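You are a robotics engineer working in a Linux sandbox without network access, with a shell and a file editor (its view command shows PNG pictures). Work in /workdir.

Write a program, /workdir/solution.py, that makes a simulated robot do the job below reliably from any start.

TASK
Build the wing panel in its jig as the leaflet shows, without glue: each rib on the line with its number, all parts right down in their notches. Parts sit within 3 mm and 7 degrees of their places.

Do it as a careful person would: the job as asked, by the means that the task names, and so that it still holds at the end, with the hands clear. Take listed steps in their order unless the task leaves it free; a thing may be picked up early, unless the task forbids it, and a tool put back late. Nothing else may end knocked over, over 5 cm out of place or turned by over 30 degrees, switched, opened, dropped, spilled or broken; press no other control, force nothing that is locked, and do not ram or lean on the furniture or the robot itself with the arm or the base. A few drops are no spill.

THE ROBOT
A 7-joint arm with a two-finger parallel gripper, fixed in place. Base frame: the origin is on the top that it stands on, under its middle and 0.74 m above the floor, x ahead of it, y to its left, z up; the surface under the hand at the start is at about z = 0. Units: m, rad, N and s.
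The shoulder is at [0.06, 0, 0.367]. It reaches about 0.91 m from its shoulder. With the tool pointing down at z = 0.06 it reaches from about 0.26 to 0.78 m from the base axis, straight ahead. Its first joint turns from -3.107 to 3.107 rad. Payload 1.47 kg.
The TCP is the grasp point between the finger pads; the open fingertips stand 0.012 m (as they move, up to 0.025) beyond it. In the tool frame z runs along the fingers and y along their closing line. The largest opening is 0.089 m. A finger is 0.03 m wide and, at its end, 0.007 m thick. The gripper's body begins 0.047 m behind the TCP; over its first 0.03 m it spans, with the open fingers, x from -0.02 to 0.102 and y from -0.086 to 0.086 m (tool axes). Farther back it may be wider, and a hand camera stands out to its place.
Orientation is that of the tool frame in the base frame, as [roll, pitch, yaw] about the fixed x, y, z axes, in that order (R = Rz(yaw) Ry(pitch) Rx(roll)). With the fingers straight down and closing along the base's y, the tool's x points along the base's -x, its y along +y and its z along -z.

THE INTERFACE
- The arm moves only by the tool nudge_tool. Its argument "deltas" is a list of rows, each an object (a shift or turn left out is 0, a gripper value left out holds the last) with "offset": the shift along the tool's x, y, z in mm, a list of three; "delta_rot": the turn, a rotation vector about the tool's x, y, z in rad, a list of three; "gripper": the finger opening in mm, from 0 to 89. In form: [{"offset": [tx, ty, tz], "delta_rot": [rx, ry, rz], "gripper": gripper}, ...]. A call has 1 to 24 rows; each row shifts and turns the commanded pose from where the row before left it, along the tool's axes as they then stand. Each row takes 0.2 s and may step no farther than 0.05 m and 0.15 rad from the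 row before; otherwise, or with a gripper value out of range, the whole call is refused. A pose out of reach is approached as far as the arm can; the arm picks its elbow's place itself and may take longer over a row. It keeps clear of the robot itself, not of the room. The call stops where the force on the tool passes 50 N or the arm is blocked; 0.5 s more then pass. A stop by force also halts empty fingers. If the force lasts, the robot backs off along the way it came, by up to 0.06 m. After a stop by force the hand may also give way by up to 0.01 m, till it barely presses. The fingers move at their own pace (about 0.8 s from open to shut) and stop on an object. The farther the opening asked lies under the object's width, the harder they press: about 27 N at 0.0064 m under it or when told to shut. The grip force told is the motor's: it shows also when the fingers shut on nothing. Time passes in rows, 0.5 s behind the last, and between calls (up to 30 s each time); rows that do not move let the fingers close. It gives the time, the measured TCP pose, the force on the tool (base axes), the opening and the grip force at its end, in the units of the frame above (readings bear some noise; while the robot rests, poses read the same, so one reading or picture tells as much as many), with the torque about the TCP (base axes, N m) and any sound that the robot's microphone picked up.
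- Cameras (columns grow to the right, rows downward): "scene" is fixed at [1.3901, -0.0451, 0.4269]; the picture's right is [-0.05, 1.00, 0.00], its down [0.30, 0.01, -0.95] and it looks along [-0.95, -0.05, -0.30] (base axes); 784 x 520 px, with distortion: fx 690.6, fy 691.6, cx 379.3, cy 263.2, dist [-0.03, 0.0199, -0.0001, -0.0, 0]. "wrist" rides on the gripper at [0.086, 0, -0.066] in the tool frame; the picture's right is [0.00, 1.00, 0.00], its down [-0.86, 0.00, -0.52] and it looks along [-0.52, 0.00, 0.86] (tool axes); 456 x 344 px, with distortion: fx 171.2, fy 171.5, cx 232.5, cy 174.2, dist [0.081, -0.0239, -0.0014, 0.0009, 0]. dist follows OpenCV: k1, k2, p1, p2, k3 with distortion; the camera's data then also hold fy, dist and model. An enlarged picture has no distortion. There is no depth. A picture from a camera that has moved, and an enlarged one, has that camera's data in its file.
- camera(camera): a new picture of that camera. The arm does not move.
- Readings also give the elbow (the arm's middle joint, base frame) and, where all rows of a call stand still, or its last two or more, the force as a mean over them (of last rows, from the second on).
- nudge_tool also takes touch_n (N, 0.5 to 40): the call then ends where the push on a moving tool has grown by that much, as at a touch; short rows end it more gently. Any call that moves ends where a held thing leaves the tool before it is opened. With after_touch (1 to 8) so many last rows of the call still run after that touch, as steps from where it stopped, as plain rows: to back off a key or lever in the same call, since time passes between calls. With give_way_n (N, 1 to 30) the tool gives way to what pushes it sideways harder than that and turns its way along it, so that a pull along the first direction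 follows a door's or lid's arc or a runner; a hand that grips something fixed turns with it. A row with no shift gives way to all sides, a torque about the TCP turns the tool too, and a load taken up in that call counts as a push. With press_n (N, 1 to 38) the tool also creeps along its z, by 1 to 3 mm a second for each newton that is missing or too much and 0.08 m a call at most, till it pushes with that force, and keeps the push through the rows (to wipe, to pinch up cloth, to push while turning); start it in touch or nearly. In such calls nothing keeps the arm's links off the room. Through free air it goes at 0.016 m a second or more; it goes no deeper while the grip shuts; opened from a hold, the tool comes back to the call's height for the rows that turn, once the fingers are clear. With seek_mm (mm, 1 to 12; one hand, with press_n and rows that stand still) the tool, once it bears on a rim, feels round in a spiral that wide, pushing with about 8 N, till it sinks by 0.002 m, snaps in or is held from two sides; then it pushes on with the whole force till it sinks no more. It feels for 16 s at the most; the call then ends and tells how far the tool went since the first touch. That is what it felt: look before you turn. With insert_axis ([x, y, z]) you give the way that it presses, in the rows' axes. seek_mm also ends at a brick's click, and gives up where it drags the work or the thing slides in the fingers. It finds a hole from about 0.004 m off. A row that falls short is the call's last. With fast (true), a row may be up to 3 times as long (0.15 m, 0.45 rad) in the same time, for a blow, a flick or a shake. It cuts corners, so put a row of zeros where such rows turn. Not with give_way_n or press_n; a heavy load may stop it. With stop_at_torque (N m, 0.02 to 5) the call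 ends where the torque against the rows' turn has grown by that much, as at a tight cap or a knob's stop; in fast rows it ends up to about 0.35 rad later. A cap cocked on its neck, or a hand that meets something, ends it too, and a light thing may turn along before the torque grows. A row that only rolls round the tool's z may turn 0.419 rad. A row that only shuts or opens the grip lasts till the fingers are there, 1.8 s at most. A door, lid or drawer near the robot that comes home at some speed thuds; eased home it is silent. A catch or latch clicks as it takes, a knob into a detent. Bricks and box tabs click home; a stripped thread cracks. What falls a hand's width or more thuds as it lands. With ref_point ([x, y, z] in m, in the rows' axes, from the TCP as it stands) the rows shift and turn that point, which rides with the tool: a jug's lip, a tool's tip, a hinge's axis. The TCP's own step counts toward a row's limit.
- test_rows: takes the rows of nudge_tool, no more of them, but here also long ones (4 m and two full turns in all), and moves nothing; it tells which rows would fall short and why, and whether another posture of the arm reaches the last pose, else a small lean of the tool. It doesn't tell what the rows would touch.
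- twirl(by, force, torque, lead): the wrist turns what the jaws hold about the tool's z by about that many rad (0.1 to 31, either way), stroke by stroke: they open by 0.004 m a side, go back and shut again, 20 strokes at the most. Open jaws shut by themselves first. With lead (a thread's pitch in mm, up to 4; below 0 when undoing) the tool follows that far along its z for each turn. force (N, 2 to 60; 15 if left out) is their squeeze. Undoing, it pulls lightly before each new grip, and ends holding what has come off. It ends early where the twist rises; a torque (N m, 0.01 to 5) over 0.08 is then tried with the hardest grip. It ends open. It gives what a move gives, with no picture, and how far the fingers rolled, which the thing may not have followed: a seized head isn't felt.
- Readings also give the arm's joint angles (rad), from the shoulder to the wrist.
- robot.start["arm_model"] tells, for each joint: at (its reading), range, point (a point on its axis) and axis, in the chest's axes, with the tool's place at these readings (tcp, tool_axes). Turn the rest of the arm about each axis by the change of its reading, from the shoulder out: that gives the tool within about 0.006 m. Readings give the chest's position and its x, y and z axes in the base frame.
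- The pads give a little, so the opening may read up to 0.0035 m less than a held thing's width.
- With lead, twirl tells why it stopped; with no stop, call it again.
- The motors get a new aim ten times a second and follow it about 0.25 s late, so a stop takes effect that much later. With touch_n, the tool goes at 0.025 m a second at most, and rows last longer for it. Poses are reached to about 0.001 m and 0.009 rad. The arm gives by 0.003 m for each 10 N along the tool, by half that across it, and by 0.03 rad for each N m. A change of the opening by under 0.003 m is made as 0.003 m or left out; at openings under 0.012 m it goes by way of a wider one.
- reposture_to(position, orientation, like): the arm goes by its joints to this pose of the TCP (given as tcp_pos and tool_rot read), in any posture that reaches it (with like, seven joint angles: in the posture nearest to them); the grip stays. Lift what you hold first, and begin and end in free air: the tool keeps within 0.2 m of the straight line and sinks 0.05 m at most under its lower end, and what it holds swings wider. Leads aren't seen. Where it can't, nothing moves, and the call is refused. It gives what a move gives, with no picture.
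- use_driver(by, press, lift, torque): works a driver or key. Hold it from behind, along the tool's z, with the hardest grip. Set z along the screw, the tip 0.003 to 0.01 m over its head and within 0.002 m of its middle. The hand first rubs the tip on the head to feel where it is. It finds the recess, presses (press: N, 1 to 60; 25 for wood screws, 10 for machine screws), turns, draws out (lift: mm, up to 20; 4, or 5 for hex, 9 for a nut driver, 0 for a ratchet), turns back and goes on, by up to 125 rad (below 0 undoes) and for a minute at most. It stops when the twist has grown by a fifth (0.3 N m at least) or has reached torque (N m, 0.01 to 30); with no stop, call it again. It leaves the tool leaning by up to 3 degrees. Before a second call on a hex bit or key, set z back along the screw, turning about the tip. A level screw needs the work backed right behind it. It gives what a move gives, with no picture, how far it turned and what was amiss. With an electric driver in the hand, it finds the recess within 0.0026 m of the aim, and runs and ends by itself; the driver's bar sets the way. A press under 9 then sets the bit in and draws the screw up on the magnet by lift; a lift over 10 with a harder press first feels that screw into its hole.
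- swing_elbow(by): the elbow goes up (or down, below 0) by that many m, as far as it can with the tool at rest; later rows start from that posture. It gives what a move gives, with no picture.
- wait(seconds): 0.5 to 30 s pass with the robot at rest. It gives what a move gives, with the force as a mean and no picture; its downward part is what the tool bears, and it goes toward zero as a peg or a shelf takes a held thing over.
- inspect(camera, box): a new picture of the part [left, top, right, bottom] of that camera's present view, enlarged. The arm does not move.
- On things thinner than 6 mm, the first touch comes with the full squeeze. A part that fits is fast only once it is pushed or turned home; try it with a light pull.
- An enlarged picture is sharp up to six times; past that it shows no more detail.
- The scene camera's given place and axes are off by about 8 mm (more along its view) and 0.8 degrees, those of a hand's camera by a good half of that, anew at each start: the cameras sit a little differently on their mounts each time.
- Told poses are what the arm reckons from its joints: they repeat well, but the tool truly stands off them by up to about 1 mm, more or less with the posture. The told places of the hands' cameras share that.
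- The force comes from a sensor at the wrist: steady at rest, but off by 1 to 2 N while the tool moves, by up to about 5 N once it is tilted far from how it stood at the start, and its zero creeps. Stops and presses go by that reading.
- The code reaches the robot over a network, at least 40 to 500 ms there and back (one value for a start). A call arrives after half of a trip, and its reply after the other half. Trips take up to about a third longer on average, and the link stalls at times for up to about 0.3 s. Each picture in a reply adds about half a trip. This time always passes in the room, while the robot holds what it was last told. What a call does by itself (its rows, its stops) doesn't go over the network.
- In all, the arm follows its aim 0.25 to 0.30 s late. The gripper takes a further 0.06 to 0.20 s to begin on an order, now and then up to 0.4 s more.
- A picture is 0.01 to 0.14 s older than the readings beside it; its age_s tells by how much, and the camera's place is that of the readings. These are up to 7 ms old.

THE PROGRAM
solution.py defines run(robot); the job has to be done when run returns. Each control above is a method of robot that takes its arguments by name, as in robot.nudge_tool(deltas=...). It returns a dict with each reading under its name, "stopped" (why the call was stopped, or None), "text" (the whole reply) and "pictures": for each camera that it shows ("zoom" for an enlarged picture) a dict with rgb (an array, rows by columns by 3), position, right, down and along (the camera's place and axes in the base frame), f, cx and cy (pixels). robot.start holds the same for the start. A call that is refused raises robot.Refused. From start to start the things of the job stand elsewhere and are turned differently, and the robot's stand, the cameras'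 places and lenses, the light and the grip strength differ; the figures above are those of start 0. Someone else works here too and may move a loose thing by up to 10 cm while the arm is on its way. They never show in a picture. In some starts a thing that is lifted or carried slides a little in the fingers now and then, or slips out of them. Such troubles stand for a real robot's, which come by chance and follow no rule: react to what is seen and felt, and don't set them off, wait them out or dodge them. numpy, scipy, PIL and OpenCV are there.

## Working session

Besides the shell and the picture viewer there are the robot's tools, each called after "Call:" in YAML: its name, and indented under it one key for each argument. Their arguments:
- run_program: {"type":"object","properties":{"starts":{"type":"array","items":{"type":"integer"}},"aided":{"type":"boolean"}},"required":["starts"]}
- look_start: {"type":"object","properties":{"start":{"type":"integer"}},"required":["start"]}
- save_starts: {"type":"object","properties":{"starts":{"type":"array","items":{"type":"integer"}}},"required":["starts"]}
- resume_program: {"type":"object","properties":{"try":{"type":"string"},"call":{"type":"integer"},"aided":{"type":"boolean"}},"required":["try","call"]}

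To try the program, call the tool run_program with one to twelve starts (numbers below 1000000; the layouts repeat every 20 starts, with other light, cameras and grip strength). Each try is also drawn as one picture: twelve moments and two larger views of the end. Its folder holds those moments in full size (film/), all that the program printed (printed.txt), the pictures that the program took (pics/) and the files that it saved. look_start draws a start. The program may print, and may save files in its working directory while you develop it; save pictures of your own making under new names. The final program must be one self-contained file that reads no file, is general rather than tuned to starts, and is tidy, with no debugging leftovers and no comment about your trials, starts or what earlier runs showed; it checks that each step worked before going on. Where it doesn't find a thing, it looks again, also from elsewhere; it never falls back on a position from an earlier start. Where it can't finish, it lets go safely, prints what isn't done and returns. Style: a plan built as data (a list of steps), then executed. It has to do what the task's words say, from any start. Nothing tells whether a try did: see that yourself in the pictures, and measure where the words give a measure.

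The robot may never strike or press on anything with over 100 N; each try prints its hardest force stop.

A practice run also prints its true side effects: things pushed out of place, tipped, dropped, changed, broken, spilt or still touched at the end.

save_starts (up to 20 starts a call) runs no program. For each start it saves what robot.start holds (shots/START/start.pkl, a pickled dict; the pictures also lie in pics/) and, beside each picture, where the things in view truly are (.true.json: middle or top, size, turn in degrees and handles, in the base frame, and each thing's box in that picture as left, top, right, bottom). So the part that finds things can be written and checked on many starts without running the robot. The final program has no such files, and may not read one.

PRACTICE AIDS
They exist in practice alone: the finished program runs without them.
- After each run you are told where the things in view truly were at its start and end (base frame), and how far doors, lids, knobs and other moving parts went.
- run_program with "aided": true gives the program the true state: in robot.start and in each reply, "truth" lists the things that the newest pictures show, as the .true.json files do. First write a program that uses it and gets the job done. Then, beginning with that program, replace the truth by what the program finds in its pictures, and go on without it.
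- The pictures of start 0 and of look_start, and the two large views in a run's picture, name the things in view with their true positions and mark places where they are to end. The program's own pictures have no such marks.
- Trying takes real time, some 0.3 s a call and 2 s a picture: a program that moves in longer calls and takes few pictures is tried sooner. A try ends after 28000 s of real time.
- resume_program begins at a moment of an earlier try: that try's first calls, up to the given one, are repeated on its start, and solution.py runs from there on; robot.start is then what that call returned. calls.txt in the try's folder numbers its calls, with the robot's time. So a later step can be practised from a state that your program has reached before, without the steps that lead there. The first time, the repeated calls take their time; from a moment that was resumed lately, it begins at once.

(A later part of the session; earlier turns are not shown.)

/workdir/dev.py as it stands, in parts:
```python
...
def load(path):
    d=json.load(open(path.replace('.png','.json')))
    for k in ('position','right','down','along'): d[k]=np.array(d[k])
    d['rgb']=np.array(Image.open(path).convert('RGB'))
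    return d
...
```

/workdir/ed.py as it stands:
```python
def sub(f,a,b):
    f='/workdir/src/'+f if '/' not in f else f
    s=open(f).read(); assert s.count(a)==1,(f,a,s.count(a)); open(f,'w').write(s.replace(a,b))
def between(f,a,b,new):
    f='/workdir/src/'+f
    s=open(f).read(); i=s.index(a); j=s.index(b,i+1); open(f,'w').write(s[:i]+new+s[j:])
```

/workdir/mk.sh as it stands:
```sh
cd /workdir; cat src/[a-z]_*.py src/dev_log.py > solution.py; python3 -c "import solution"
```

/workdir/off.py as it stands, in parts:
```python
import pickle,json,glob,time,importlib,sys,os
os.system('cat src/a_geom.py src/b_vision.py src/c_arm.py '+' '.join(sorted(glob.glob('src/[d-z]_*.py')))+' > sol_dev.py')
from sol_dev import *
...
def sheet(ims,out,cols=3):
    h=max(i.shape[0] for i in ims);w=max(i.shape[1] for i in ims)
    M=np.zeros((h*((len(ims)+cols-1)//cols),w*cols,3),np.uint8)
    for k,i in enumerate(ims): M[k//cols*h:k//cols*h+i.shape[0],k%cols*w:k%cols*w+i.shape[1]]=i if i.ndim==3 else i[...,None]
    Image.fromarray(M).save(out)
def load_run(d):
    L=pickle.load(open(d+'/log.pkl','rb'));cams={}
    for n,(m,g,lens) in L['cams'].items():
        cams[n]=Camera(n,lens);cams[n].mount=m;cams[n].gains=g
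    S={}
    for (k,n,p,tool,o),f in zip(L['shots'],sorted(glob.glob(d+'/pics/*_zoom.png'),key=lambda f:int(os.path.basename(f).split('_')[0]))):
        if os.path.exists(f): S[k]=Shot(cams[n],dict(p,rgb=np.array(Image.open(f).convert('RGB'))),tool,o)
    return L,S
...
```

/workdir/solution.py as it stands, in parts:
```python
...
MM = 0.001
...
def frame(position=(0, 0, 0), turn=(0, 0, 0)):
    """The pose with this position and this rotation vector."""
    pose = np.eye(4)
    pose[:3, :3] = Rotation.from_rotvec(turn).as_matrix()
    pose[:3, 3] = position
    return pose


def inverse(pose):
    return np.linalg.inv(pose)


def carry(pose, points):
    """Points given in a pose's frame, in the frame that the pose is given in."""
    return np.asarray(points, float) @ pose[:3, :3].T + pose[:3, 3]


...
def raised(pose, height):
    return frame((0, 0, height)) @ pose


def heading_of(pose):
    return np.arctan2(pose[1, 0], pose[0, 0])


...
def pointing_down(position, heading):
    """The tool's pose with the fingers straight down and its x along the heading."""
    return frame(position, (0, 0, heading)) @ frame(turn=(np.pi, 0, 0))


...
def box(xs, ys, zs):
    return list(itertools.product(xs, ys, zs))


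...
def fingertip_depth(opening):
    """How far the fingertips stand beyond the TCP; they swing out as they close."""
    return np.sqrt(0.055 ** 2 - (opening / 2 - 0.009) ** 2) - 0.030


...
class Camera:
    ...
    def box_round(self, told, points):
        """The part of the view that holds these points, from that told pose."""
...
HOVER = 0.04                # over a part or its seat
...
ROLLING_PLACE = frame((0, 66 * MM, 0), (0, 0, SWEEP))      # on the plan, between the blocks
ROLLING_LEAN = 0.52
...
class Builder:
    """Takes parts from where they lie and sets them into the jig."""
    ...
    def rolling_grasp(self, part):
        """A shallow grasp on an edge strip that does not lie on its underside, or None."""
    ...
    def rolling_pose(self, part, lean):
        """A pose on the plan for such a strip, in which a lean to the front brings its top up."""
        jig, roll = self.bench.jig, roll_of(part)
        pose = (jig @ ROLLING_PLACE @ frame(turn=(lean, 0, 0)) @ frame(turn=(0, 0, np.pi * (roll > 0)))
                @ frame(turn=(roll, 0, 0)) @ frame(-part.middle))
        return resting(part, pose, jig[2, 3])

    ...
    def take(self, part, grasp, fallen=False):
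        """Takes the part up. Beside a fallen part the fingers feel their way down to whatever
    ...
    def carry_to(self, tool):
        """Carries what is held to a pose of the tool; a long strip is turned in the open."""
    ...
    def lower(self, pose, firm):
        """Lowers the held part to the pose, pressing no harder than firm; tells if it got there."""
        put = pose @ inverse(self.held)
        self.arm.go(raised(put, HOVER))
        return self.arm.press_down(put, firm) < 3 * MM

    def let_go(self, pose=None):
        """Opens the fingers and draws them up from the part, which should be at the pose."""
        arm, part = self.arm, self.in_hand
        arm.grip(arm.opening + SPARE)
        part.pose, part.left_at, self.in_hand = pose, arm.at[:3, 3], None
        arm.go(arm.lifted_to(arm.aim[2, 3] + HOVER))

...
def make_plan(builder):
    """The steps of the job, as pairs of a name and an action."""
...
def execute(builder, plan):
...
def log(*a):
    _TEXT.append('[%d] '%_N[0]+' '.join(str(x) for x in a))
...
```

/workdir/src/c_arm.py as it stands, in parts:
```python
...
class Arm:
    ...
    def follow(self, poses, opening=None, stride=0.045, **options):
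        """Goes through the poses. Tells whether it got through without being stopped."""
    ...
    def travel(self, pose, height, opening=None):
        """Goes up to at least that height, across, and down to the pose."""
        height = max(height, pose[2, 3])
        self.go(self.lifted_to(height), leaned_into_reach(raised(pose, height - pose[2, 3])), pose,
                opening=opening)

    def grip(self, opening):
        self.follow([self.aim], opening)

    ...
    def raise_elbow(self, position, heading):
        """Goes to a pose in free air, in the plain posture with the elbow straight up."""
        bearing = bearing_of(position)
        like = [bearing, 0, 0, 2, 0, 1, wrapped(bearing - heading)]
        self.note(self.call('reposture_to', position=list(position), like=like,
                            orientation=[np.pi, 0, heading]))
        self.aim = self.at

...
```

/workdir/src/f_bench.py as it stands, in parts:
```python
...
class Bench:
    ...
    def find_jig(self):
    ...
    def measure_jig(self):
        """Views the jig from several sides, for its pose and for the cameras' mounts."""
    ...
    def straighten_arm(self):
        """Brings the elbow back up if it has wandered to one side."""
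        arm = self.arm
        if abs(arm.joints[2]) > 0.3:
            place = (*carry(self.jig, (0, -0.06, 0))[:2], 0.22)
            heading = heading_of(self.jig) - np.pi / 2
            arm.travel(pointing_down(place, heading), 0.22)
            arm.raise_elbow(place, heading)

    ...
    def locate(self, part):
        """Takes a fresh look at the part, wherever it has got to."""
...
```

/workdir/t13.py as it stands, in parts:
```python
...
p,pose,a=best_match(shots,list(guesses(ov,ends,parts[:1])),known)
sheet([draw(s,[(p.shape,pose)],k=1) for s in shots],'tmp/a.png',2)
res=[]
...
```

```bash
cd /workdir && python3 - <<'E'
import json
d=json.load(open('shots/0/pics/000_scene.true.json'))
d=d if isinstance(d,list) else d['things']
for t in d: print({k:v for k,v in t.items() if k not in('box',)})
E
ls runs/022_start7 runs/022_start7/film | head -40
```

```text
{'name': 'leading edge', 'centre': [0.612, -0.005, 0.019], 'size': [0.322, 0.013, 0.014], 'yaw': 135.0, 'tilt': 0, 'foot_top_z': [0.012, 0.026]}
{'name': 'trailing edge', 'centre': [0.536, -0.081, 0.018], 'size': [0.327, 0.013, 0.011], 'yaw': 135.0, 'tilt': 0, 'foot_top_z': [0.012, 0.023]}
{'name': 'spruce spar', 'centre': [0.587, -0.031, 0.016], 'size': [0.322, 0.008, 0.008], 'yaw': 135.0, 'tilt': 0, 'foot_top_z': [0.012, 0.02]}
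{'name': 'spruce spar', 'centre': [0.561, -0.056, 0.016], 'size': [0.322, 0.008, 0.008], 'yaw': 135.0, 'tilt': 0, 'foot_top_z': [0.012, 0.02]}
{'name': 'wing rib', 'centre': [0.616, -0.374, 0.019], 'size': [0.004, 0.155, 0.025], 'yaw': 132.0, 'tilt': 0, 'foot_top_z': [0.006, 0.031]}
{'name': 'wing rib', 'centre': [0.296, 0.087, 0.019], 'size': [0.004, 0.149, 0.025], 'yaw': 157.0, 'tilt': 0, 'foot_top_z': [0.006, 0.031]}
{'name': 'wing rib', 'centre': [0.643, -0.396, 0.019], 'size': [0.004, 0.143, 0.025], 'yaw': 132.0, 'tilt': 0, 'foot_top_z': [0.006, 0.031]}
{'name': 'wing rib', 'centre': [0.577, -0.318, 0.019], 'size': [0.004, 0.137, 0.025], 'yaw': 132.0, 'tilt': 0, 'foot_top_z': [0.006, 0.031]}
{'name': 'wing rib', 'centre': [0.237, 0.121, 0.019], 'size': [0.004, 0.131, 0.025], 'yaw': 157.0, 'tilt': 0, 'foot_top_z': [0.006, 0.031]}
{'name': 'wing rib', 'centre': [0.604, -0.339, 0.019], 'size': [0.004, 0.125, 0.025], 'yaw': 132.0, 'tilt': 0, 'foot_top_z': [0.006, 0.031]}
{'name': 'wing rib', 'centre': [0.333, 0.087, 0.019], 'size': [0.004, 0.12, 0.025], 'yaw': 157.0, 'tilt': 0, 'foot_top_z': [0.006, 0.031]}
{'name': 'wing rib', 'centre': [0.272, 0.116, 0.019], 'size': [0.004, 0.114, 0.025], 'yaw': 157.0, 'tilt': 0, 'foot_top_z': [0.006, 0.031]}
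{'name': 'leaflet', 'centre': [0.272, -0.337, 0.133], 'size': [0.42, 0.193, 0.265], 'yaw': 138.0, 'tilt': 0, 'foot_top_z': [0.0, 0.265]}
runs/022_start7:
calls.txt
film
film.png
log.pkl
log.txt
pics
printed.txt
solution.py

runs/022_start7/film:
00_0s.png
01_25s.png
02_48s.png
03_92s.png
04_119s.png
05_156s.png
06_199s.png
07_251s.png
08_310s.png
09_430s.png
10_537s.png
11_651s.png
```

View /workdir/start0/pics/000_scene.png

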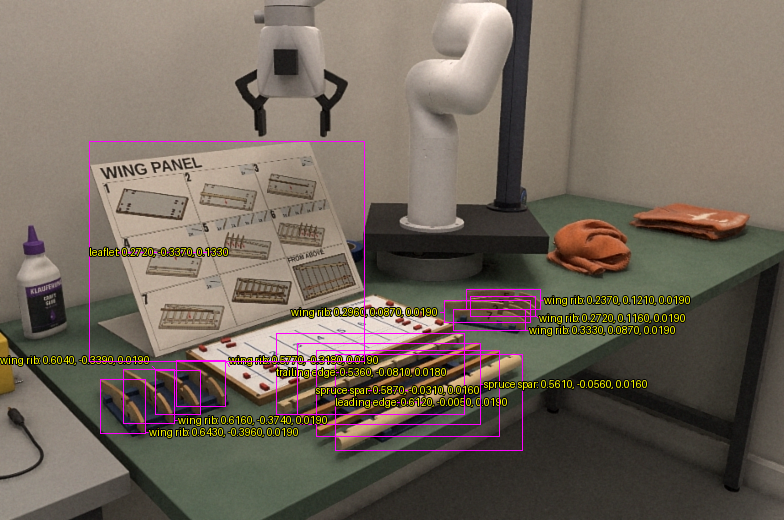

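```bash
cd /workdir && grep -n "leading edge\|trailing edge$\|top spar$" runs/018_start20/log.txt | head; python3 - <<'E'
from off import *
L,S=load_run('runs/018_start20')
print(list(S)[:40])
ks=[k for k in S if 15<k<60][:9]
ims=[]
for k in ks:
    im=S[k].raw.astype(np.uint8).copy();im=cv2.resize(im,None,fx=456/im.shape[1],fy=456/im.shape[1],interpolation=cv2.INTER_AREA);cv2.putText(im,str(k),(3,15),0,.5,(255,0,255),1);ims.append(im)
sheet(ims,'tmp/a.png',3)
E
```

```text
2:[20] leading edge
3:[28]        | trailing edge 24566 [0.91 0.93] [-0.    0.01  1.  ] 134 | leading edge 24865 [0.82 0.85] [-0.   -0.06 -1.  ] 135 | trailing edge 24491 [0.81 0.82] [ 0.  0. -1.] -45
9:[46]        | leading edge 26922 [0.91 0.92] [-0.   -0.02  1.  ] 134 | leading edge 26186 [0.84 0.82] [ 0.   -1.   -0.04] -45 | leading edge 25044 [0.76 0.72] [ 0.   -0.04 -1.  ] -45
10:[46]   identify [ 0.612 -0.006  0.018] leading edge 0.91
34:[79]   refit leading edge [0.85 0.87 0.91 0.87 0.8 ] [ -0.2   0.1   0.4 -13.2   0.4  -2.3]
47:[108] trailing edge
55:[121] trailing edge
170:[358] top spar
181:[398]   over leading edge 0.83 0.85 0.7
[4, 6, 9, 11, 13, 15, 17, 19, 20, 22, 24, 25, 27, 28, 30, 31, 33, 34, 36, 37, 39, 40, 42, 43, 45, 46, 48, 50, 52, 54, 56, 58, 60, 65, 66, 74, 75, 77, 78, 79]
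```

View /workdir/tmp/a.png

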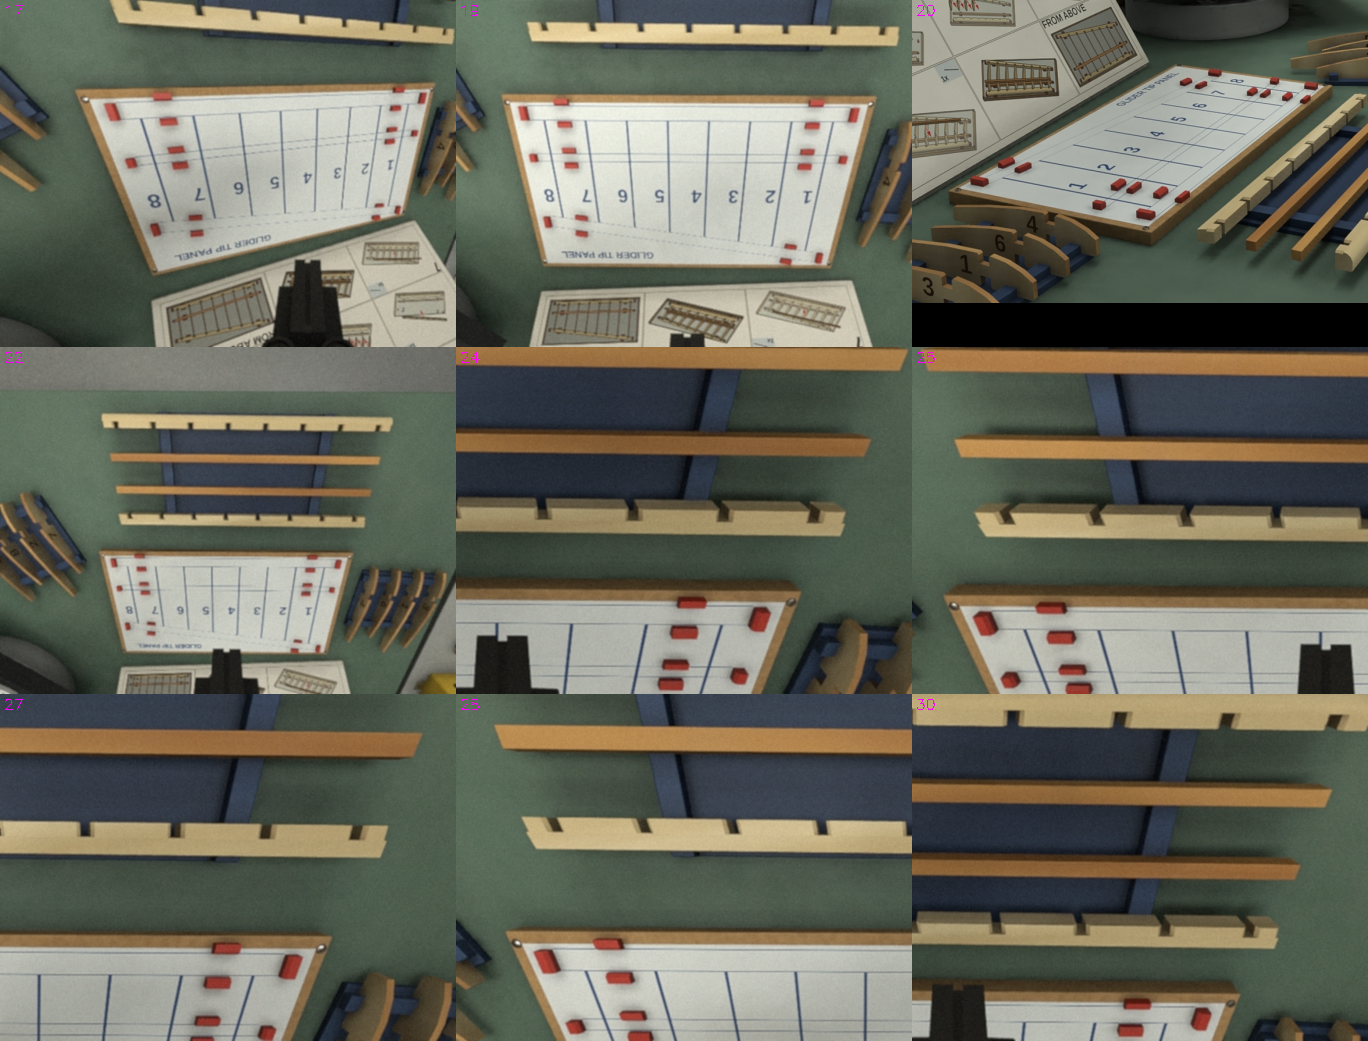

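```bash
cd /workdir && python3 - <<'E'
from ed import *
sub('f_bench.py',"""        if abs(arm.joints[2]) > 0.3:
            place = (*carry(self.jig, (0, -0.06, 0))[:2], 0.22)
            heading = heading_of(self.jig) - np.pi / 2
            arm.travel(pointing_down(place, heading), 0.22)
""","""        if abs(arm.joints[2]) > 0.6:
            place = (*carry(self.jig, (0, -0.2, 0))[:2], 0.2)
            heading = heading_of(self.jig) - np.pi / 2
            arm.travel(pointing_down(place, heading), 0.2)
""")
sub('c_arm.py',"like = [bearing, 0, 0, 2, 0, 1,","like = [bearing, 0.3, 0, 2, 0, 1,")
E
cat > tmp/pre2.py <<'E'
_roll_of=roll_of
def peek(b,p,tag):
    a=b.arm
    rep=a.robot.inspect(camera='wrist',box=a.wrist.box_round(a.at@a.wrist_on_tool,carry(a.at,box((-0.02,0.04),(-0.025,0.025),(0.02,)))))
    t=[t for t in rep.get('truth',[]) if t['name']==p.name]
    J=inverse(b.bench.jig@ROLLING_PLACE)
    tip=fingertip_depth(a.opening)
    pts=carry(J@a.at,[(0,s*a.opening/2,tip) for s in (-1,1)])/MM;pts=pts[np.argsort(pts[:,2])]
    log('PEEK',tag,[(np.round(carry(J,x['centre'])/MM).tolist(),x['tilt'],x['foot_top_z']) for x in t],'open',round(a.opening/MM,1),'tips',np.round(pts[:,1:],1).tolist(),np.round(a.force,1))
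def roll_over(self, part, grasp):
    arm, onward = self.arm, -(self.bench.jig @ ROLLING_PLACE)[:3, 1]
    level, leaned = (self.rolling_pose(part, lean) for lean in (0, ROLLING_LEAN))
    self.take(part, grasp, fallen=True)
    self.carry_to(raised(level @ inverse(self.held), HOVER));peek(self,part,'carried')
    self.lower(leaned, 3);peek(self,part,'lowered')
    arm.grip(arm.opening + 3.2 * MM);peek(self,part,'opened')
    s=arm.aim
    for far,high in ((3,.5),(7,1.5),(12,3),(22,6)):
        arm.follow([frame((far * onward + (0, 0, high)) * MM) @ s], stride=0.004);peek(self,part,'swept')
    self.let_go()
Builder.roll_over=roll_over
def _roll(b,p,k):
    global roll_of
    b.bench.locate(p);r=_roll_of(p);log('POSE',p.name,round(np.degrees(r)),np.round(carry(inverse(b.bench.jig)@p.pose,p.middle)/MM))
    f=r
    while (f>0)!=k or abs(f)<0.7: f+=2*np.pi*(1 if k else -1)
    roll_of=lambda part:f
    try: b.roll_over(p,b.rolling_grasp(p))
    finally: roll_of=_roll_of
def _run(robot):
    b=Builder(robot);b.bench.find_jig();b.bench.measure_jig()
    plan=make_plan(b)
    def rolls(p,k,n):
        for i in range(n): _roll(b,p,k)
    K=bool(b.bench.jig[0,3]>0.46);N=2
    execute(b,[('r',lambda:rolls(b.parts[0],K,N))])
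TRIES=1
E
sh mk.sh; cat tmp/pre2.py >> solution.py
```

```text
(no output)
```

Call:
run_program:
  starts: [2,7]
  aided: true

```text
start 2: the program ran to its end; ended at 197 s after 133 calls; force stops 0; side effects: none; picture: runs/023_start2/film.png
truly, at the start (base frame, m): leading edge middle [0.536, -0.01, 0.019], turned 136.0 degrees; trailing edge middle [0.46, -0.087, 0.018], turned 136.0 degrees; spruce spar middle [0.511, -0.036, 0.016], turned 136.0 degrees; spruce spar middle [0.486, -0.061, 0.016], turned 136.0 degrees; wing rib middle [0.628, -0.37, 0.019], turned 137.0 degrees; wing rib middle [0.222, 0.007, 0.019], turned 128.0 degrees; wing rib middle [0.657, -0.389, 0.019], turned 137.0 degrees; wing rib middle [0.584, -0.318, 0.019], turned 137.0 degrees; wing rib middle [0.187, 0.066, 0.019], turned 128.0 degrees; wing rib middle [0.613, -0.337, 0.019], turned 137.0 degrees; wing rib middle [0.255, -0.01, 0.019], turned 128.0 degrees; wing rib middle [0.215, 0.045, 0.019], turned 128.0 degrees; leaflet middle [0.19, -0.407, 0.133], turned 137.0 degrees; masking tape middle [-0.078, -0.233, 0.013], turned -45.0 degrees
truly, at the end (base frame, m): leading edge middle [0.362, -0.226, 0.019], turned 128.0 degrees; trailing edge middle [0.46, -0.087, 0.018], turned 136.0 degrees; spruce spar middle [0.511, -0.036, 0.016], turned 136.0 degrees; spruce spar middle [0.486, -0.061, 0.016], turned 136.0 degrees; wing rib middle [0.628, -0.37, 0.019], turned 137.0 degrees; wing rib middle [0.222, 0.007, 0.019], turned 128.0 degrees; wing rib middle [0.657, -0.389, 0.019], turned 137.0 degrees; wing rib middle [0.584, -0.318, 0.019], turned 137.0 degrees; wing rib middle [0.187, 0.066, 0.019], turned 128.0 degrees; wing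 rib middle [0.613, -0.337, 0.019], turned 137.0 degrees; wing rib middle [0.255, -0.01, 0.019], turned 128.0 degrees; wing rib middle [0.215, 0.045, 0.019], turned 128.0 degrees; stick rest middle [0.498, -0.048, 0.006], turned 136.0 degrees; leaflet middle [0.19, -0.407, 0.133], turned 137.0 degrees; rib holder middle [0.627, -0.346, 0.007], turned 137.0 degrees; rib holder middle [0.224, 0.03, 0.007], turned 128.0 degrees
The wing panel is built.

start 7: the program ran to its end; ended at 227 s after 142 calls; force stops 0; side effects: none; picture: runs/023_start7/film.png
truly, at the start (base frame, m): leading edge middle [0.645, -0.037, 0.019], turned 136.0 degrees; trailing edge middle [0.569, -0.114, 0.018], turned 136.0 degrees; spruce spar middle [0.62, -0.063, 0.016], turned 136.0 degrees; spruce spar middle [0.594, -0.089, 0.016], turned 136.0 degrees; wing rib middle [0.682, -0.389, 0.019], turned 135.0 degrees; wing rib middle [0.257, 0.036, 0.019], turned 106.0 degrees; wing rib middle [0.71, -0.409, 0.019], turned 135.0 degrees; wing rib middle [0.64, -0.334, 0.019], turned 135.0 degrees; wing rib middle [0.247, 0.104, 0.019], turned 106.0 degrees; wing rib middle [0.668, -0.354, 0.019], turned 135.0 degrees; wing rib middle [0.281, 0.008, 0.019], turned 106.0 degrees; wing rib middle [0.265, 0.074, 0.019], turned 106.0 degrees; rib holder middle [0.267, 0.057, 0.007], turned 106.0 degrees; stick rest middle [0.607, -0.076, 0.006], turned 136.0 degrees
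truly, at the end (base frame, m): leading edge middle [0.435, -0.221, 0.019], turned -53.0 degrees; trailing edge middle [0.569, -0.114, 0.018], turned 136.0 degrees; spruce spar middle [0.62, -0.063, 0.016], turned 136.0 degrees; spruce spar middle [0.594, -0.089, 0.016], turned 136.0 degrees; wing rib middle [0.682, -0.389, 0.019], turned 135.0 degrees; wing rib middle [0.257, 0.036, 0.019], turned 106.0 degrees; wing rib middle [0.71, -0.409, 0.019], turned 135.0 degrees; wing rib middle [0.64, -0.334, 0.019], turned 135.0 degrees; wing rib middle [0.247, 0.104, 0.019], turned 106.0 degrees; wing rib middle [0.668, -0.354, 0.019], turned 135.0 degrees; wing rib middle [0.281, 0.008, 0.019], turned 106.0 degrees; wing rib middle [0.265, 0.074, 0.019], turned 106.0 degrees; leaflet middle [0.282, -0.371, 0.133], turned 139.0 degrees; stick rest middle [0.607, -0.076, 0.006], turned 136.0 degrees; rib holder middle [0.683, -0.364, 0.007], turned 135.0 degrees; rib holder middle [0.267, 0.057, 0.007], turned 106.0 degrees
The wing panel is built.
```

```bash
cd /workdir && grep -h "POSE\|PEEK\|TROUB\|shut" runs/023_start*/log.txt; ls runs/023_start2/pics | tail -30 | tr '\n' ' '
```

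```text
[63] POSE leading edge 0 [  28. -207.    7.]
[72]   shut 0.0132 [-0.5  0.1  1.1 -4.6  0.4  0.3] [ 0.1 -0.1  0.5]
[75] PEEK carried [([-0.0, 1.0, 48.0], 0, [0.052, 0.067])] open 12.8 tips [[-5.9, 45.1], [6.9, 45.1]] [0.1 0.  0.4]
[81] PEEK lowered [([-0.0, 1.0, 9.0], 30, [0.012, 0.03])] open 12.8 tips [[-3.6, 3.4], [7.5, 9.8]] [ 0.5 -0.4  3.5]
[83] PEEK opened [([0.0, 1.0, 9.0], 24, [0.012, 0.03])] open 16.0 tips [[-5.1, 2.3], [8.8, 10.2]] [ 0.7 -0.9  2.8]
[85] PEEK swept [([-0.0, -1.0, 9.0], 35, [0.012, 0.031])] open 15.6 tips [[-7.6, 2.7], [5.9, 10.4]] [-0.9  0.2  2.2]
[87] PEEK swept [([-0.0, -4.0, 9.0], 57, [0.012, 0.03])] open 16.4 tips [[-12.1, 3.1], [2.2, 11.2]] [-0.3 -0.2  1.6]
[89] PEEK swept [([-0.0, -11.0, 7.0], 109, [0.01, 0.027])] open 16.0 tips [[-17.1, 4.8], [-3.2, 12.7]] [0.  0.  0.5]
[91] PEEK swept [([0.0, -14.0, 6.0], 141, [0.009, 0.028])] open 16.0 tips [[-27.1, 7.3], [-13.2, 15.2]] [0.2 0.1 0.4]
[103] POSE leading edge 140 [-2. 53.  6.]
[112]   shut 0.0144 [ 1.2 -1.7 -1.2  5.6  4.7 -4.4] [0.4 1.3 4.7]
[115] PEEK carried [([-1.0, -3.0, 45.0], 169, [0.049, 0.066])] open 13.6 tips [[4.6, 45.4], [-9.0, 45.5]] [0.  0.  0.1]
[120] PEEK lowered [([-1.0, -2.0, 9.0], 160, [0.012, 0.03])] open 13.6 tips [[-7.8, 6.0], [4.0, 12.6]] [-0.4  0.5  3.9]
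[122] PEEK opened [([-2.0, 4.0, 7.0], 150, [0.009, 0.028])] open 16.4 tips [[-9.1, 5.0], [5.2, 13.1]] [0.1 0.1 0.3]
[124] PEEK swept [([-1.0, 3.0, 7.0], 165, [0.01, 0.027])] open 16.4 tips [[-12.5, 4.8], [1.8, 12.9]] [ 0.1 -0.1  0.4]
[126] PEEK swept [([-1.0, 3.0, 7.0], 165, [0.01, 0.027])] open 16.4 tips [[-16.2, 6.0], [-1.9, 14.1]] [ 0.1 -0.1  0.3]
[128] PEEK swept [([-1.0, 3.0, 7.0], 165, [0.01, 0.027])] open 16.4 tips [[-20.9, 7.9], [-6.7, 16.0]] [ 0.  -0.1  0.2]
[130] PEEK swept [([-1.0, 3.0, 7.0], 165, [0.01, 0.027])] open 16.4 tips [[-30.8, 10.6], [-16.5, 18.7]] [ 0.3 -0.2  0.4]
[70] POSE leading edge 0 [ -18. -214.    7.]
[79]   shut 0.0129 [ 0.1 -0.1  1.2 -1.6  0.6  3. ] [-0.2  0.1  0. ]
[85] PEEK carried [([1.0, 1.0, 47.0], 0, [0.051, 0.066])] open 12.9 tips [[-5.1, 43.9], [7.8, 43.9]] [-0.1 -0.1 -0.1]
[90] PEEK lowered [([-0.0, -1.0, 9.0], 29, [0.012, 0.031])] open 12.9 tips [[-5.0, 3.7], [6.2, 10.1]] [-0.9  0.8  3.6]
[92] PEEK opened [([-0.0, 3.0, 7.0], 0, [0.012, 0.026])] open 16.1 tips [[-6.5, 2.9], [7.5, 10.8]] [ 0.  -1.1  2.4]
[94] PEEK swept [([-1.0, 0.0, 7.0], 0, [0.012, 0.026])] open 16.4 tips [[-9.9, 3.0], [4.4, 11.1]] [-0.4  0.1  1.3]
[96] PEEK swept [([-1.0, -3.0, 7.0], 0, [0.012, 0.026])] open 16.4 tips [[-13.7, 3.7], [0.6, 11.8]] [ 0.  -0.4  1.7]
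[98] PEEK swept [([-1.0, -5.0, 7.0], 0, [0.012, 0.026])] open 16.1 tips [[-18.2, 5.2], [-4.2, 13.1]] [ 0.1 -0.1  0.2]
[100] PEEK swept [([-1.0, -5.0, 7.0], 0, [0.012, 0.026])] open 16.1 tips [[-28.2, 8.1], [-14.2, 16.0]] [ 0.1 -0.1  0. ]
[112] POSE leading edge 0 [-1. 62.  7.]
[121]   shut 0.0133 [ 0.1  0.4  1.2  0.4  2.4 -1.3] [-0.1  0.  -0.1]
[124] PEEK carried [([-0.0, 1.0, 47.0], 2, [0.052, 0.067])] open 12.9 tips [[7.8, 44.2], [-5.1, 44.2]] [-0.2  0.   0. ]
[129] PEEK lowered [([1.0, -1.0, 9.0], 28, [0.012, 0.031])] open 13.3 tips [[-4.4, 3.2], [7.2, 9.7]] [0.3 0.5 0.7]
[131] PEEK opened [([1.0, 4.0, 7.0], 0, [0.012, 0.026])] open 16.1 tips [[-5.2, 2.9], [8.8, 10.8]] [-0.2  0.1  1.7]
[133] PEEK swept [([1.0, 2.0, 7.0], 0, [0.012, 0.026])] open 16.4 tips [[-8.7, 3.2], [5.5, 11.3]] [ 0.  -0.3  1.5]
[135] PEEK swept [([0.0, -2.0, 7.0], 0, [0.012, 0.026])] open 16.4 tips [[-12.5, 3.7], [1.7, 11.8]] [-0.3 -0.1  1.4]
[137] PEEK swept [([1.0, -2.0, 7.0], 0, [0.012, 0.026])] open 16.1 tips [[-17.5, 5.5], [-3.5, 13.4]] [0.2 0.1 0.6]
[139] PEEK swept [([1.0, -2.0, 7.0], 0, [0.012, 0.026])] open 16.1 tips [[-27.5, 8.5], [-13.5, 16.5]] [0.1 0.1 0.3]
108_zoom.json 108_zoom.png 110_zoom.json 110_zoom.png 115_zoom.json 115_zoom.png 117_zoom.json 117_zoom.png 118_zoom.json 118_zoom.png 123_zoom.json 123_zoom.png 124_zoom.json 124_zoom.png 127_zoom.json 127_zoom.png 138_zoom.json 138_zoom.png 144_zoom.json 144_zoom.png 146_zoom.json 146_zoom.png 148_zoom.json 148_zoom.png 150_zoom.json 150_zoom.png 152_zoom.json 152_zoom.png 155_zoom.json 155_zoom.png 
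```

```bash
which gcc cc g++ clang tcc rustc; python3 -c "import numba" ; python3 -c "import mujoco"; nproc; cd /workdir; python3 - <<'E'
from off import *
fs=['runs/023_start7/pics/%03d_zoom.png'%k for k in range(85,140)]
fs=[f for f in fs if os.path.exists(f)];print(fs)
E
grep -n "PEEK" runs/023_start7/log.txt | head -3; sed -n 84,102p runs/023_start7/calls.txt | cut -c1-120
```

```text
2
['runs/023_start7/pics/087_zoom.png', 'runs/023_start7/pics/090_zoom.png', 'runs/023_start7/pics/105_zoom.png', 'runs/023_start7/pics/111_zoom.png', 'runs/023_start7/pics/113_zoom.png', 'runs/023_start7/pics/115_zoom.png', 'runs/023_start7/pics/117_zoom.png', 'runs/023_start7/pics/120_zoom.png', 'runs/023_start7/pics/122_zoom.png', 'runs/023_start7/pics/129_zoom.png', 'runs/023_start7/pics/131_zoom.png', 'runs/023_start7/pics/132_zoom.png', 'runs/023_start7/pics/135_zoom.png', 'runs/023_start7/pics/136_zoom.png', 'runs/023_start7/pics/138_zoom.png']
32:[85] PEEK carried [([1.0, 1.0, 47.0], 0, [0.051, 0.066])] open 12.9 tips [[-5.1, 43.9], [7.8, 43.9]] [-0.1 -0.1 -0.1]
35:[90] PEEK lowered [([-0.0, -1.0, 9.0], 29, [0.012, 0.031])] open 12.9 tips [[-5.0, 3.7], [6.2, 10.1]] [-0.9  0.8  3.6]
36:[92] PEEK opened [([-0.0, 3.0, 7.0], 0, [0.012, 0.026])] open 16.1 tips [[-6.5, 2.9], [7.5, 10.8]] [ 0.  -1.1  2.4]
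84 147.2 s nudge_tool
85 147.7 s inspect
86 149.9 s nudge_tool
87 153.8 s nudge_tool
88 154.9 s nudge_tool
89 156.0 s nudge_tool
90 156.4 s inspect
91 158.1 s nudge_tool
92 158.6 s inspect
93 159.9 s nudge_tool
94 160.3 s inspect
95 161.8 s nudge_tool
96 162.2 s inspect
97 163.8 s nudge_tool
98 164.1 s inspect
99 165.7 s nudge_tool
100 166.2 s inspect
101 167.6 s nudge_tool
102 168.6 s nudge_toolwhich: no gcc in (/usr/local/sbin:/usr/local/bin:/usr/sbin:/usr/bin:/sbin:/bin)
which: no cc in (/usr/local/sbin:/usr/local/bin:/usr/sbin:/usr/bin:/sbin:/bin)
which: no g++ in (/usr/local/sbin:/usr/local/bin:/usr/sbin:/usr/bin:/sbin:/bin)
which: no clang in (/usr/local/sbin:/usr/local/bin:/usr/sbin:/usr/bin:/sbin:/bin)
which: no tcc in (/usr/local/sbin:/usr/local/bin:/usr/sbin:/usr/bin:/sbin:/bin)
which: no rustc in (/usr/local/sbin:/usr/local/bin:/usr/sbin:/usr/bin:/sbin:/bin)
Traceback (most recent call last):
  File "<string>", line 1, in <module>
    import numba
ModuleNotFoundError: No module named 'numba'
```

```bash
cd /workdir; python3 -c "import mujoco; print(mujoco.__version__)"; ls runs/023_start7/pics/*.png | sed -n 30,60p | xargs -n1 basename | tr '\n' ' '
```

```text
3.10.0
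061_zoom.png 064_zoom.png 067_zoom.png 069_zoom.png 072_zoom.png 074_zoom.png 077_zoom.png 079_zoom.png 082_zoom.png 084_zoom.png 087_zoom.png 090_zoom.png 105_zoom.png 111_zoom.png 113_zoom.png 115_zoom.png 117_zoom.png 120_zoom.png 122_zoom.png 129_zoom.png 131_zoom.png 132_zoom.png 135_zoom.png 136_zoom.png 138_zoom.png 150_zoom.png 155_zoom.png 157_zoom.png 160_zoom.png 162_zoom.png 164_zoom.png 
```

```bash
cd /workdir && cat > rollsim.py <<'E'
import mujoco,numpy as np,itertools,sys
from multiprocessing import Pool
SEC={'LE':[[(-6.5,0),(0.5,0),(0.5,14),(-2.5,13),(-5.2,11),(-6.5,8)],[(0.5,0),(6.5,0),(6.5,14),(0.5,14)]],
     'TE':[[(-0.5,0),(6.5,0),(6.5,9.5),(-0.5,11)],[(-6.5,0),(-0.5,0),(-0.5,11),(-6.5,11)]]}
def rot(a): return np.array([[np.cos(a),-np.sin(a)],[np.sin(a),np.cos(a)]])
def trial(name,roll,lean,a,d,v,slope,mp,mg,t_open,far=36,static=False,view=False):
    # 2D coords (y,z); onward = -y ; positive rotation about x brings roll toward 0 from below
    sec=[np.array(s,float) for s in SEC[name]]
    if roll>0: sec=[s*(-1,1) for s in sec];r0=-roll
    else: r0=roll
    P=np.vstack(sec)@rot(np.radians(r0)).T;lo,hi=P.min(0),P.max(0);w=hi[0]-lo[0]
    org=np.array([(lo[0]+hi[0])/2,lo[1]])
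    R=rot(lean);Q=(P-org)@R.T
    F=np.array([-w/2-7,a])@R.T
    z0=-min(Q[:,1].min(),F[1])+0.05
    pos=(-org)@R.T+(0,z0);hp=np.array([0,a])@R.T+(0,z0)
    mesh=''.join('<mesh name="m%d" vertex="%s"/>'%(i,' '.join('%g %g %g'%(x,y/1e3,z/1e3) for x in(-.16,.16) for y,z in s)) for i,s in enumerate(sec))
    xml=f'''<mujoco><compiler angle="radian"/><option timestep="0.001" cone="elliptic" impratio="5" integrator="implicitfast"/><default><geom solref="0.004 1" solimp="0.95 0.99 0.001"/></default><asset>{mesh}</asset>
<worldbody><geom type="plane" size="1 1 1" friction="{mg}" contype="1" conaffinity="1"/>
<body pos="0 {pos[0]/1e3} {pos[1]/1e3}" euler="{np.radians(r0)+lean} 0 0"><freejoint/><geom type="mesh" mesh="m0" density="300" friction="{mg}"/><geom type="mesh" mesh="m1" density="265" friction="{mg}"/></body>
<body pos="0 {hp[0]/1e3} {hp[1]/1e3}" gravcomp="1"><inertial pos="0 0 0" mass="1" diaginertia=".01 .01 .01"/><joint name="y" type="slide" axis="0 1 0"/><joint name="z" type="slide" axis="0 0 1"/>
<body euler="{lean} 0 0" gravcomp="1">
<body pos="0 {-(w/2+3.5)/1e3} 0.0065" gravcomp="1"><joint name="a" type="slide" axis="0 -1 0"/><geom type="box" size=".015 .0035 .0065" mass=".1" friction="{mp}" priority="1"/></body>
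<body pos="0 {(w/2+3.5)/1e3} 0.0065" gravcomp="1"><joint name="b" type="slide" axis="0 1 0"/><geom type="box" size=".015 .0035 .0065" mass=".1" friction="{mp}" priority="1"/></body>
</body></body></worldbody><actuator><position joint="y" kp="6000" kv="160"/><position joint="z" kp="4000" kv="130"/><position joint="a" kp="20000" kv="90"/><position joint="b" kp="20000" kv="90"/></actuator></mujoco>'''
    m=mujoco.MjModel.from_xml_string(xml);D=mujoco.MjData(m)
    D.ctrl[2:]=-0.0002
    t0=0.4 if static else 0.05;T=t0+far/v+0.5
    for i in range(int(T*1000)//5):
        t=D.time;s=np.clip((t-t0)*v,0,far)
        s0=0 if static else 14
        D.ctrl[0]=-s/1e3;D.ctrl[1]=max(s-s0,0)*slope/1e3+max(t-t0-far/v,0)*0.06
        D.ctrl[2:]=np.clip((t-(0.05 if static else t0+t_open))*55-0.2,-0.2,d/2)/1e3
        mujoco.mj_step(m,D,5)
    M=D.xmat[1].reshape(3,3);r=np.degrees(np.arctan2(M[2,1],M[2,2]))
    return (r-r0+90)%360-90
CASES=[('LE',-90),('LE',90),('LE',141),('LE',165),('LE',180),('LE',-180),('TE',-90),('TE',90),('TE',180),('TE',-180),('TE',-168)]
def job(p):
    rng=np.random.default_rng(1);out=[]
    for name,roll in CASES:
        n=0
        for k in range(N):
            x=trial(name,roll,p[0],p[1]+rng.uniform(-.8,.8),p[2],p[3],p[4],rng.uniform(.7,1.3),rng.uniform(.3,.7),rng.uniform(4,14)/p[3],static=p[5])
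            n+= abs(x-abs(roll))<10 if abs(roll)==90 else x>35
        out.append(int(n))
    return p,out
N=4
if __name__=='__main__':
    ps=eval(sys.argv[1]);N=int(sys.argv[2]);print(CASES)
    with Pool(2) as P:
        for p,o in sorted(P.map(job,list(ps)),key=lambda r:-sum(r[1]))[:int(sys.argv[3])]: print(p,o,sum(o))
E
time python3 rollsim.py "[(0.52,4.3,3.2,20,.3,True),(0.66,7,6,30,0,False),(0.66,4.3,6,30,0,False)]" 4 10
```

```text
[('LE', -90), ('LE', 90), ('LE', 141), ('LE', 165), ('LE', 180), ('LE', -180), ('TE', -90), ('TE', 90), ('TE', 180), ('TE', -180), ('TE', -168)]
(0.66, 7, 6, 30, 0, False) [1, 4, 3, 3, 4, 4, 4, 4, 0, 0, 4] 31
(0.52, 4.3, 3.2, 20, 0.3, True) [0, 3, 0, 4, 4, 4, 4, 3, 2, 0, 0] 24
(0.66, 4.3, 6, 30, 0, False) [0, 0, 3, 3, 4, 3, 3, 0, 0, 0, 0] 16
real	0m2.241s
user	0m3.605s
sys	0m0.085s
```

```bash
cd /workdir && time python3 rollsim.py "list(itertools.product((0.52,0.62,0.72,0.8),(4,5.5,7,8),(3.2,6),(20,40,80),(0,.3),(False,)))+list(itertools.product((0.52,0.62,0.72,0.8),(4,5.5,7,8),(3.2,6),(30,),(0,.15,.3),(True,)))" 4 25
```

```text
[('LE', -90), ('LE', 90), ('LE', 141), ('LE', 165), ('LE', 180), ('LE', -180), ('TE', -90), ('TE', 90), ('TE', 180), ('TE', -180), ('TE', -168)]
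(0.62, 7, 3.2, 80, 0.3, False) [3, 4, 4, 4, 4, 4, 4, 4, 4, 3, 4] 42
(0.52, 5.5, 3.2, 80, 0.3, False) [4, 4, 4, 4, 4, 4, 4, 4, 4, 1, 4] 41
(0.62, 7, 3.2, 80, 0, False) [3, 4, 4, 4, 4, 4, 4, 4, 4, 2, 4] 41
(0.72, 8, 3.2, 80, 0, False) [3, 4, 4, 3, 4, 4, 4, 4, 4, 3, 4] 41
(0.72, 8, 3.2, 80, 0.3, False) [3, 4, 4, 3, 4, 4, 4, 4, 4, 3, 4] 41
(0.62, 5.5, 3.2, 80, 0.3, False) [4, 4, 4, 4, 4, 4, 4, 4, 4, 0, 4] 40
(0.62, 7, 3.2, 40, 0.3, False) [3, 4, 4, 4, 4, 4, 4, 4, 4, 1, 4] 40
(0.62, 7, 6, 80, 0, False) [3, 4, 4, 4, 4, 4, 4, 4, 4, 1, 4] 40
(0.62, 8, 3.2, 80, 0.3, False) [2, 4, 2, 4, 4, 4, 4, 4, 4, 4, 4] 40
(0.72, 7, 3.2, 80, 0, False) [4, 4, 4, 4, 4, 4, 4, 4, 4, 0, 4] 40
(0.72, 7, 3.2, 80, 0.3, False) [4, 4, 4, 4, 4, 4, 4, 4, 4, 0, 4] 40
(0.72, 7, 6, 80, 0, False) [4, 4, 4, 4, 4, 4, 4, 4, 4, 0, 4] 40
(0.72, 7, 6, 80, 0.3, False) [4, 4, 4, 4, 4, 4, 4, 4, 4, 0, 4] 40
(0.52, 5.5, 6, 80, 0.3, False) [3, 4, 4, 4, 4, 4, 4, 4, 4, 1, 3] 39
(0.52, 8, 3.2, 80, 0.3, False) [2, 4, 4, 4, 4, 4, 4, 4, 4, 1, 4] 39
(0.62, 5.5, 6, 80, 0.3, False) [4, 4, 4, 4, 4, 4, 4, 4, 4, 0, 3] 39
(0.62, 7, 6, 80, 0.3, False) [2, 4, 4, 4, 4, 4, 4, 4, 4, 1, 4] 39
(0.62, 8, 3.2, 40, 0.3, False) [2, 4, 1, 4, 4, 4, 4, 4, 4, 4, 4] 39
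(0.72, 7, 3.2, 20, 0, False) [4, 4, 4, 3, 4, 4, 4, 4, 4, 0, 4] 39
(0.72, 7, 3.2, 20, 0.3, False) [4, 4, 4, 3, 4, 4, 4, 4, 4, 0, 4] 39
(0.72, 7, 3.2, 40, 0, False) [4, 4, 4, 3, 4, 4, 4, 4, 4, 0, 4] 39
(0.72, 7, 3.2, 40, 0.3, False) [4, 4, 4, 3, 4, 4, 4, 4, 4, 0, 4] 39
(0.52, 5.5, 3.2, 40, 0.3, False) [2, 4, 4, 4, 4, 4, 4, 4, 4, 1, 3] 38
(0.52, 7, 3.2, 40, 0.3, False) [2, 4, 4, 4, 4, 4, 4, 4, 4, 1, 3] 38
(0.52, 7, 3.2, 80, 0.3, False) [2, 4, 4, 4, 4, 4, 4, 4, 4, 1, 3] 38
real	2m15.711s
user	4m18.961s
sys	0m2.002s
```

```bash
cd /workdir && python3 - <<'E'
s=open('rollsim.py').read()
a=s.index("    t0=0.4 if static");b=s.index("    M=D.xmat")
s=s[:a]+'''    rows=np.array([(0,0)]+list(v),float);tt=np.arange(len(rows))*.2;x1=np.zeros(2);x2=np.zeros(2)
    for i in range(int((tt[-1]+.7)*1000)//5):
        t=D.time;aim=np.array([np.interp(t-.12,tt,rows[:,k]) for k in (0,1)])
        x1+=(aim-x1)*.005/.065;x2+=(x1-x2)*.005/.065
        D.ctrl[0]=-x2[0]/1e3;D.ctrl[1]=x2[1]/1e3
        D.ctrl[2:]=np.clip((t-slope*.2-t_open)*55-0.2,-0.2,d/2)/1e3
        mujoco.mj_step(m,D,5)
'''+s[b:]
s=s.replace("rng.uniform(4,14)/p[3],static=p[5]","rng.uniform(.06,.24)").replace("p[1]+rng.uniform(-.8,.8)","p[1]+rng.uniform(-1,1)")
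s=s.replace("('LE',141),('LE',165),('LE',180),('LE',-180),","('LE',141),('LE',165),('LE',-180),")
open('rollsim2.py','w').write(s)
E
time python3 rollsim2.py "[(l,a,3.2,r,g) for l,a in ((.52,5.5),(.62,5.5),(.62,6.5),(.7,6.5),(.7,7.5)) for r,g in ((((16,0),(32,3),(40,15)),1),(((12,0),(24,0),(36,5),(40,20)),2),(((8,0),(24,0),(40,5),(42,20)),2),(((20,0),(40,6),(42,20)),1),(((18,0),(36,0),(42,14)),1),(((10,0),(34,0),(44,12)),2),(((10,0),(20,0),(30,2),(40,6),(42,20)),2))]" 8 35
```

```text
[('LE', -90), ('LE', 90), ('LE', 141), ('LE', 165), ('LE', -180), ('TE', -90), ('TE', 90), ('TE', 180), ('TE', -180), ('TE', -168)]
(0.7, 7.5, 3.2, ((12, 0), (24, 0), (36, 5), (40, 20)), 2) [7, 8, 8, 8, 8, 8, 8, 8, 4, 8] 75
(0.7, 7.5, 3.2, ((8, 0), (24, 0), (40, 5), (42, 20)), 2) [7, 8, 8, 8, 8, 8, 8, 8, 4, 8] 75
(0.7, 7.5, 3.2, ((18, 0), (36, 0), (42, 14)), 1) [7, 8, 8, 7, 8, 8, 8, 8, 5, 8] 75
(0.7, 7.5, 3.2, ((10, 0), (34, 0), (44, 12)), 2) [7, 7, 8, 8, 8, 8, 8, 8, 5, 8] 75
(0.7, 7.5, 3.2, ((20, 0), (40, 6), (42, 20)), 1) [7, 8, 8, 7, 8, 8, 8, 8, 4, 8] 74
(0.7, 7.5, 3.2, ((10, 0), (20, 0), (30, 2), (40, 6), (42, 20)), 2) [7, 8, 8, 8, 8, 8, 8, 8, 3, 8] 74
(0.62, 6.5, 3.2, ((20, 0), (40, 6), (42, 20)), 1) [7, 8, 8, 8, 8, 8, 8, 8, 4, 6] 73
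(0.7, 7.5, 3.2, ((16, 0), (32, 3), (40, 15)), 1) [7, 8, 8, 6, 8, 8, 8, 8, 4, 7] 72
(0.7, 6.5, 3.2, ((8, 0), (24, 0), (40, 5), (42, 20)), 2) [8, 8, 8, 8, 8, 8, 8, 8, 0, 7] 71
(0.52, 5.5, 3.2, ((20, 0), (40, 6), (42, 20)), 1) [7, 8, 8, 8, 8, 8, 8, 8, 2, 5] 70
(0.62, 6.5, 3.2, ((12, 0), (24, 0), (36, 5), (40, 20)), 2) [7, 8, 8, 8, 8, 8, 8, 8, 1, 6] 70
(0.62, 6.5, 3.2, ((8, 0), (24, 0), (40, 5), (42, 20)), 2) [7, 8, 8, 8, 8, 8, 8, 8, 2, 5] 70
(0.62, 6.5, 3.2, ((18, 0), (36, 0), (42, 14)), 1) [8, 7, 7, 8, 8, 8, 8, 8, 2, 6] 70
(0.62, 6.5, 3.2, ((10, 0), (20, 0), (30, 2), (40, 6), (42, 20)), 2) [8, 8, 8, 8, 8, 8, 8, 8, 1, 5] 70
(0.7, 6.5, 3.2, ((12, 0), (24, 0), (36, 5), (40, 20)), 2) [7, 8, 8, 8, 8, 8, 8, 8, 0, 7] 70
(0.7, 6.5, 3.2, ((10, 0), (20, 0), (30, 2), (40, 6), (42, 20)), 2) [7, 8, 8, 8, 8, 8, 8, 8, 0, 7] 70
(0.62, 6.5, 3.2, ((16, 0), (32, 3), (40, 15)), 1) [8, 8, 6, 8, 8, 8, 8, 8, 1, 6] 69
(0.7, 6.5, 3.2, ((20, 0), (40, 6), (42, 20)), 1) [8, 8, 8, 7, 8, 8, 8, 8, 0, 6] 69
(0.7, 6.5, 3.2, ((10, 0), (34, 0), (44, 12)), 2) [7, 7, 8, 8, 8, 7, 8, 8, 1, 7] 69
(0.52, 5.5, 3.2, ((16, 0), (32, 3), (40, 15)), 1) [7, 8, 8, 8, 8, 8, 8, 8, 1, 4] 68
(0.52, 5.5, 3.2, ((8, 0), (24, 0), (40, 5), (42, 20)), 2) [6, 8, 7, 8, 8, 8, 8, 8, 2, 5] 68
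(0.62, 6.5, 3.2, ((10, 0), (34, 0), (44, 12)), 2) [7, 7, 8, 8, 8, 7, 7, 8, 3, 5] 68
(0.62, 5.5, 3.2, ((8, 0), (24, 0), (40, 5), (42, 20)), 2) [6, 8, 8, 8, 8, 8, 8, 8, 0, 5] 67
(0.7, 6.5, 3.2, ((18, 0), (36, 0), (42, 14)), 1) [8, 8, 8, 6, 8, 8, 8, 8, 0, 5] 67
(0.62, 5.5, 3.2, ((16, 0), (32, 3), (40, 15)), 1) [7, 8, 6, 8, 8, 8, 8, 8, 0, 5] 66
(0.62, 5.5, 3.2, ((20, 0), (40, 6), (42, 20)), 1) [7, 8, 6, 8, 8, 8, 8, 8, 0, 5] 66
(0.62, 5.5, 3.2, ((18, 0), (36, 0), (42, 14)), 1) [7, 8, 6, 8, 8, 8, 8, 8, 0, 5] 66
(0.62, 5.5, 3.2, ((10, 0), (20, 0), (30, 2), (40, 6), (42, 20)), 2) [7, 8, 8, 8, 8, 8, 8, 6, 0, 5] 66
(0.52, 5.5, 3.2, ((10, 0), (20, 0), (30, 2), (40, 6), (42, 20)), 2) [5, 8, 7, 8, 8, 8, 8, 7, 1, 5] 65
(0.7, 6.5, 3.2, ((16, 0), (32, 3), (40, 15)), 1) [8, 8, 8, 4, 8, 8, 8, 8, 0, 5] 65
(0.52, 5.5, 3.2, ((12, 0), (24, 0), (36, 5), (40, 20)), 2) [6, 8, 6, 8, 8, 8, 8, 8, 0, 4] 64
(0.62, 5.5, 3.2, ((12, 0), (24, 0), (36, 5), (40, 20)), 2) [5, 8, 8, 8, 8, 8, 8, 7, 0, 4] 64
(0.62, 5.5, 3.2, ((10, 0), (34, 0), (44, 12)), 2) [6, 7, 8, 8, 8, 7, 7, 8, 0, 5] 64
(0.52, 5.5, 3.2, ((10, 0), (34, 0), (44, 12)), 2) [6, 7, 7, 8, 8, 8, 7, 7, 0, 3] 61
(0.52, 5.5, 3.2, ((18, 0), (36, 0), (42, 14)), 1) [6, 8, 8, 8, 8, 6, 8, 3, 0, 1] 56
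real	0m31.074s
user	0m53.651s
sys	0m0.471s
```

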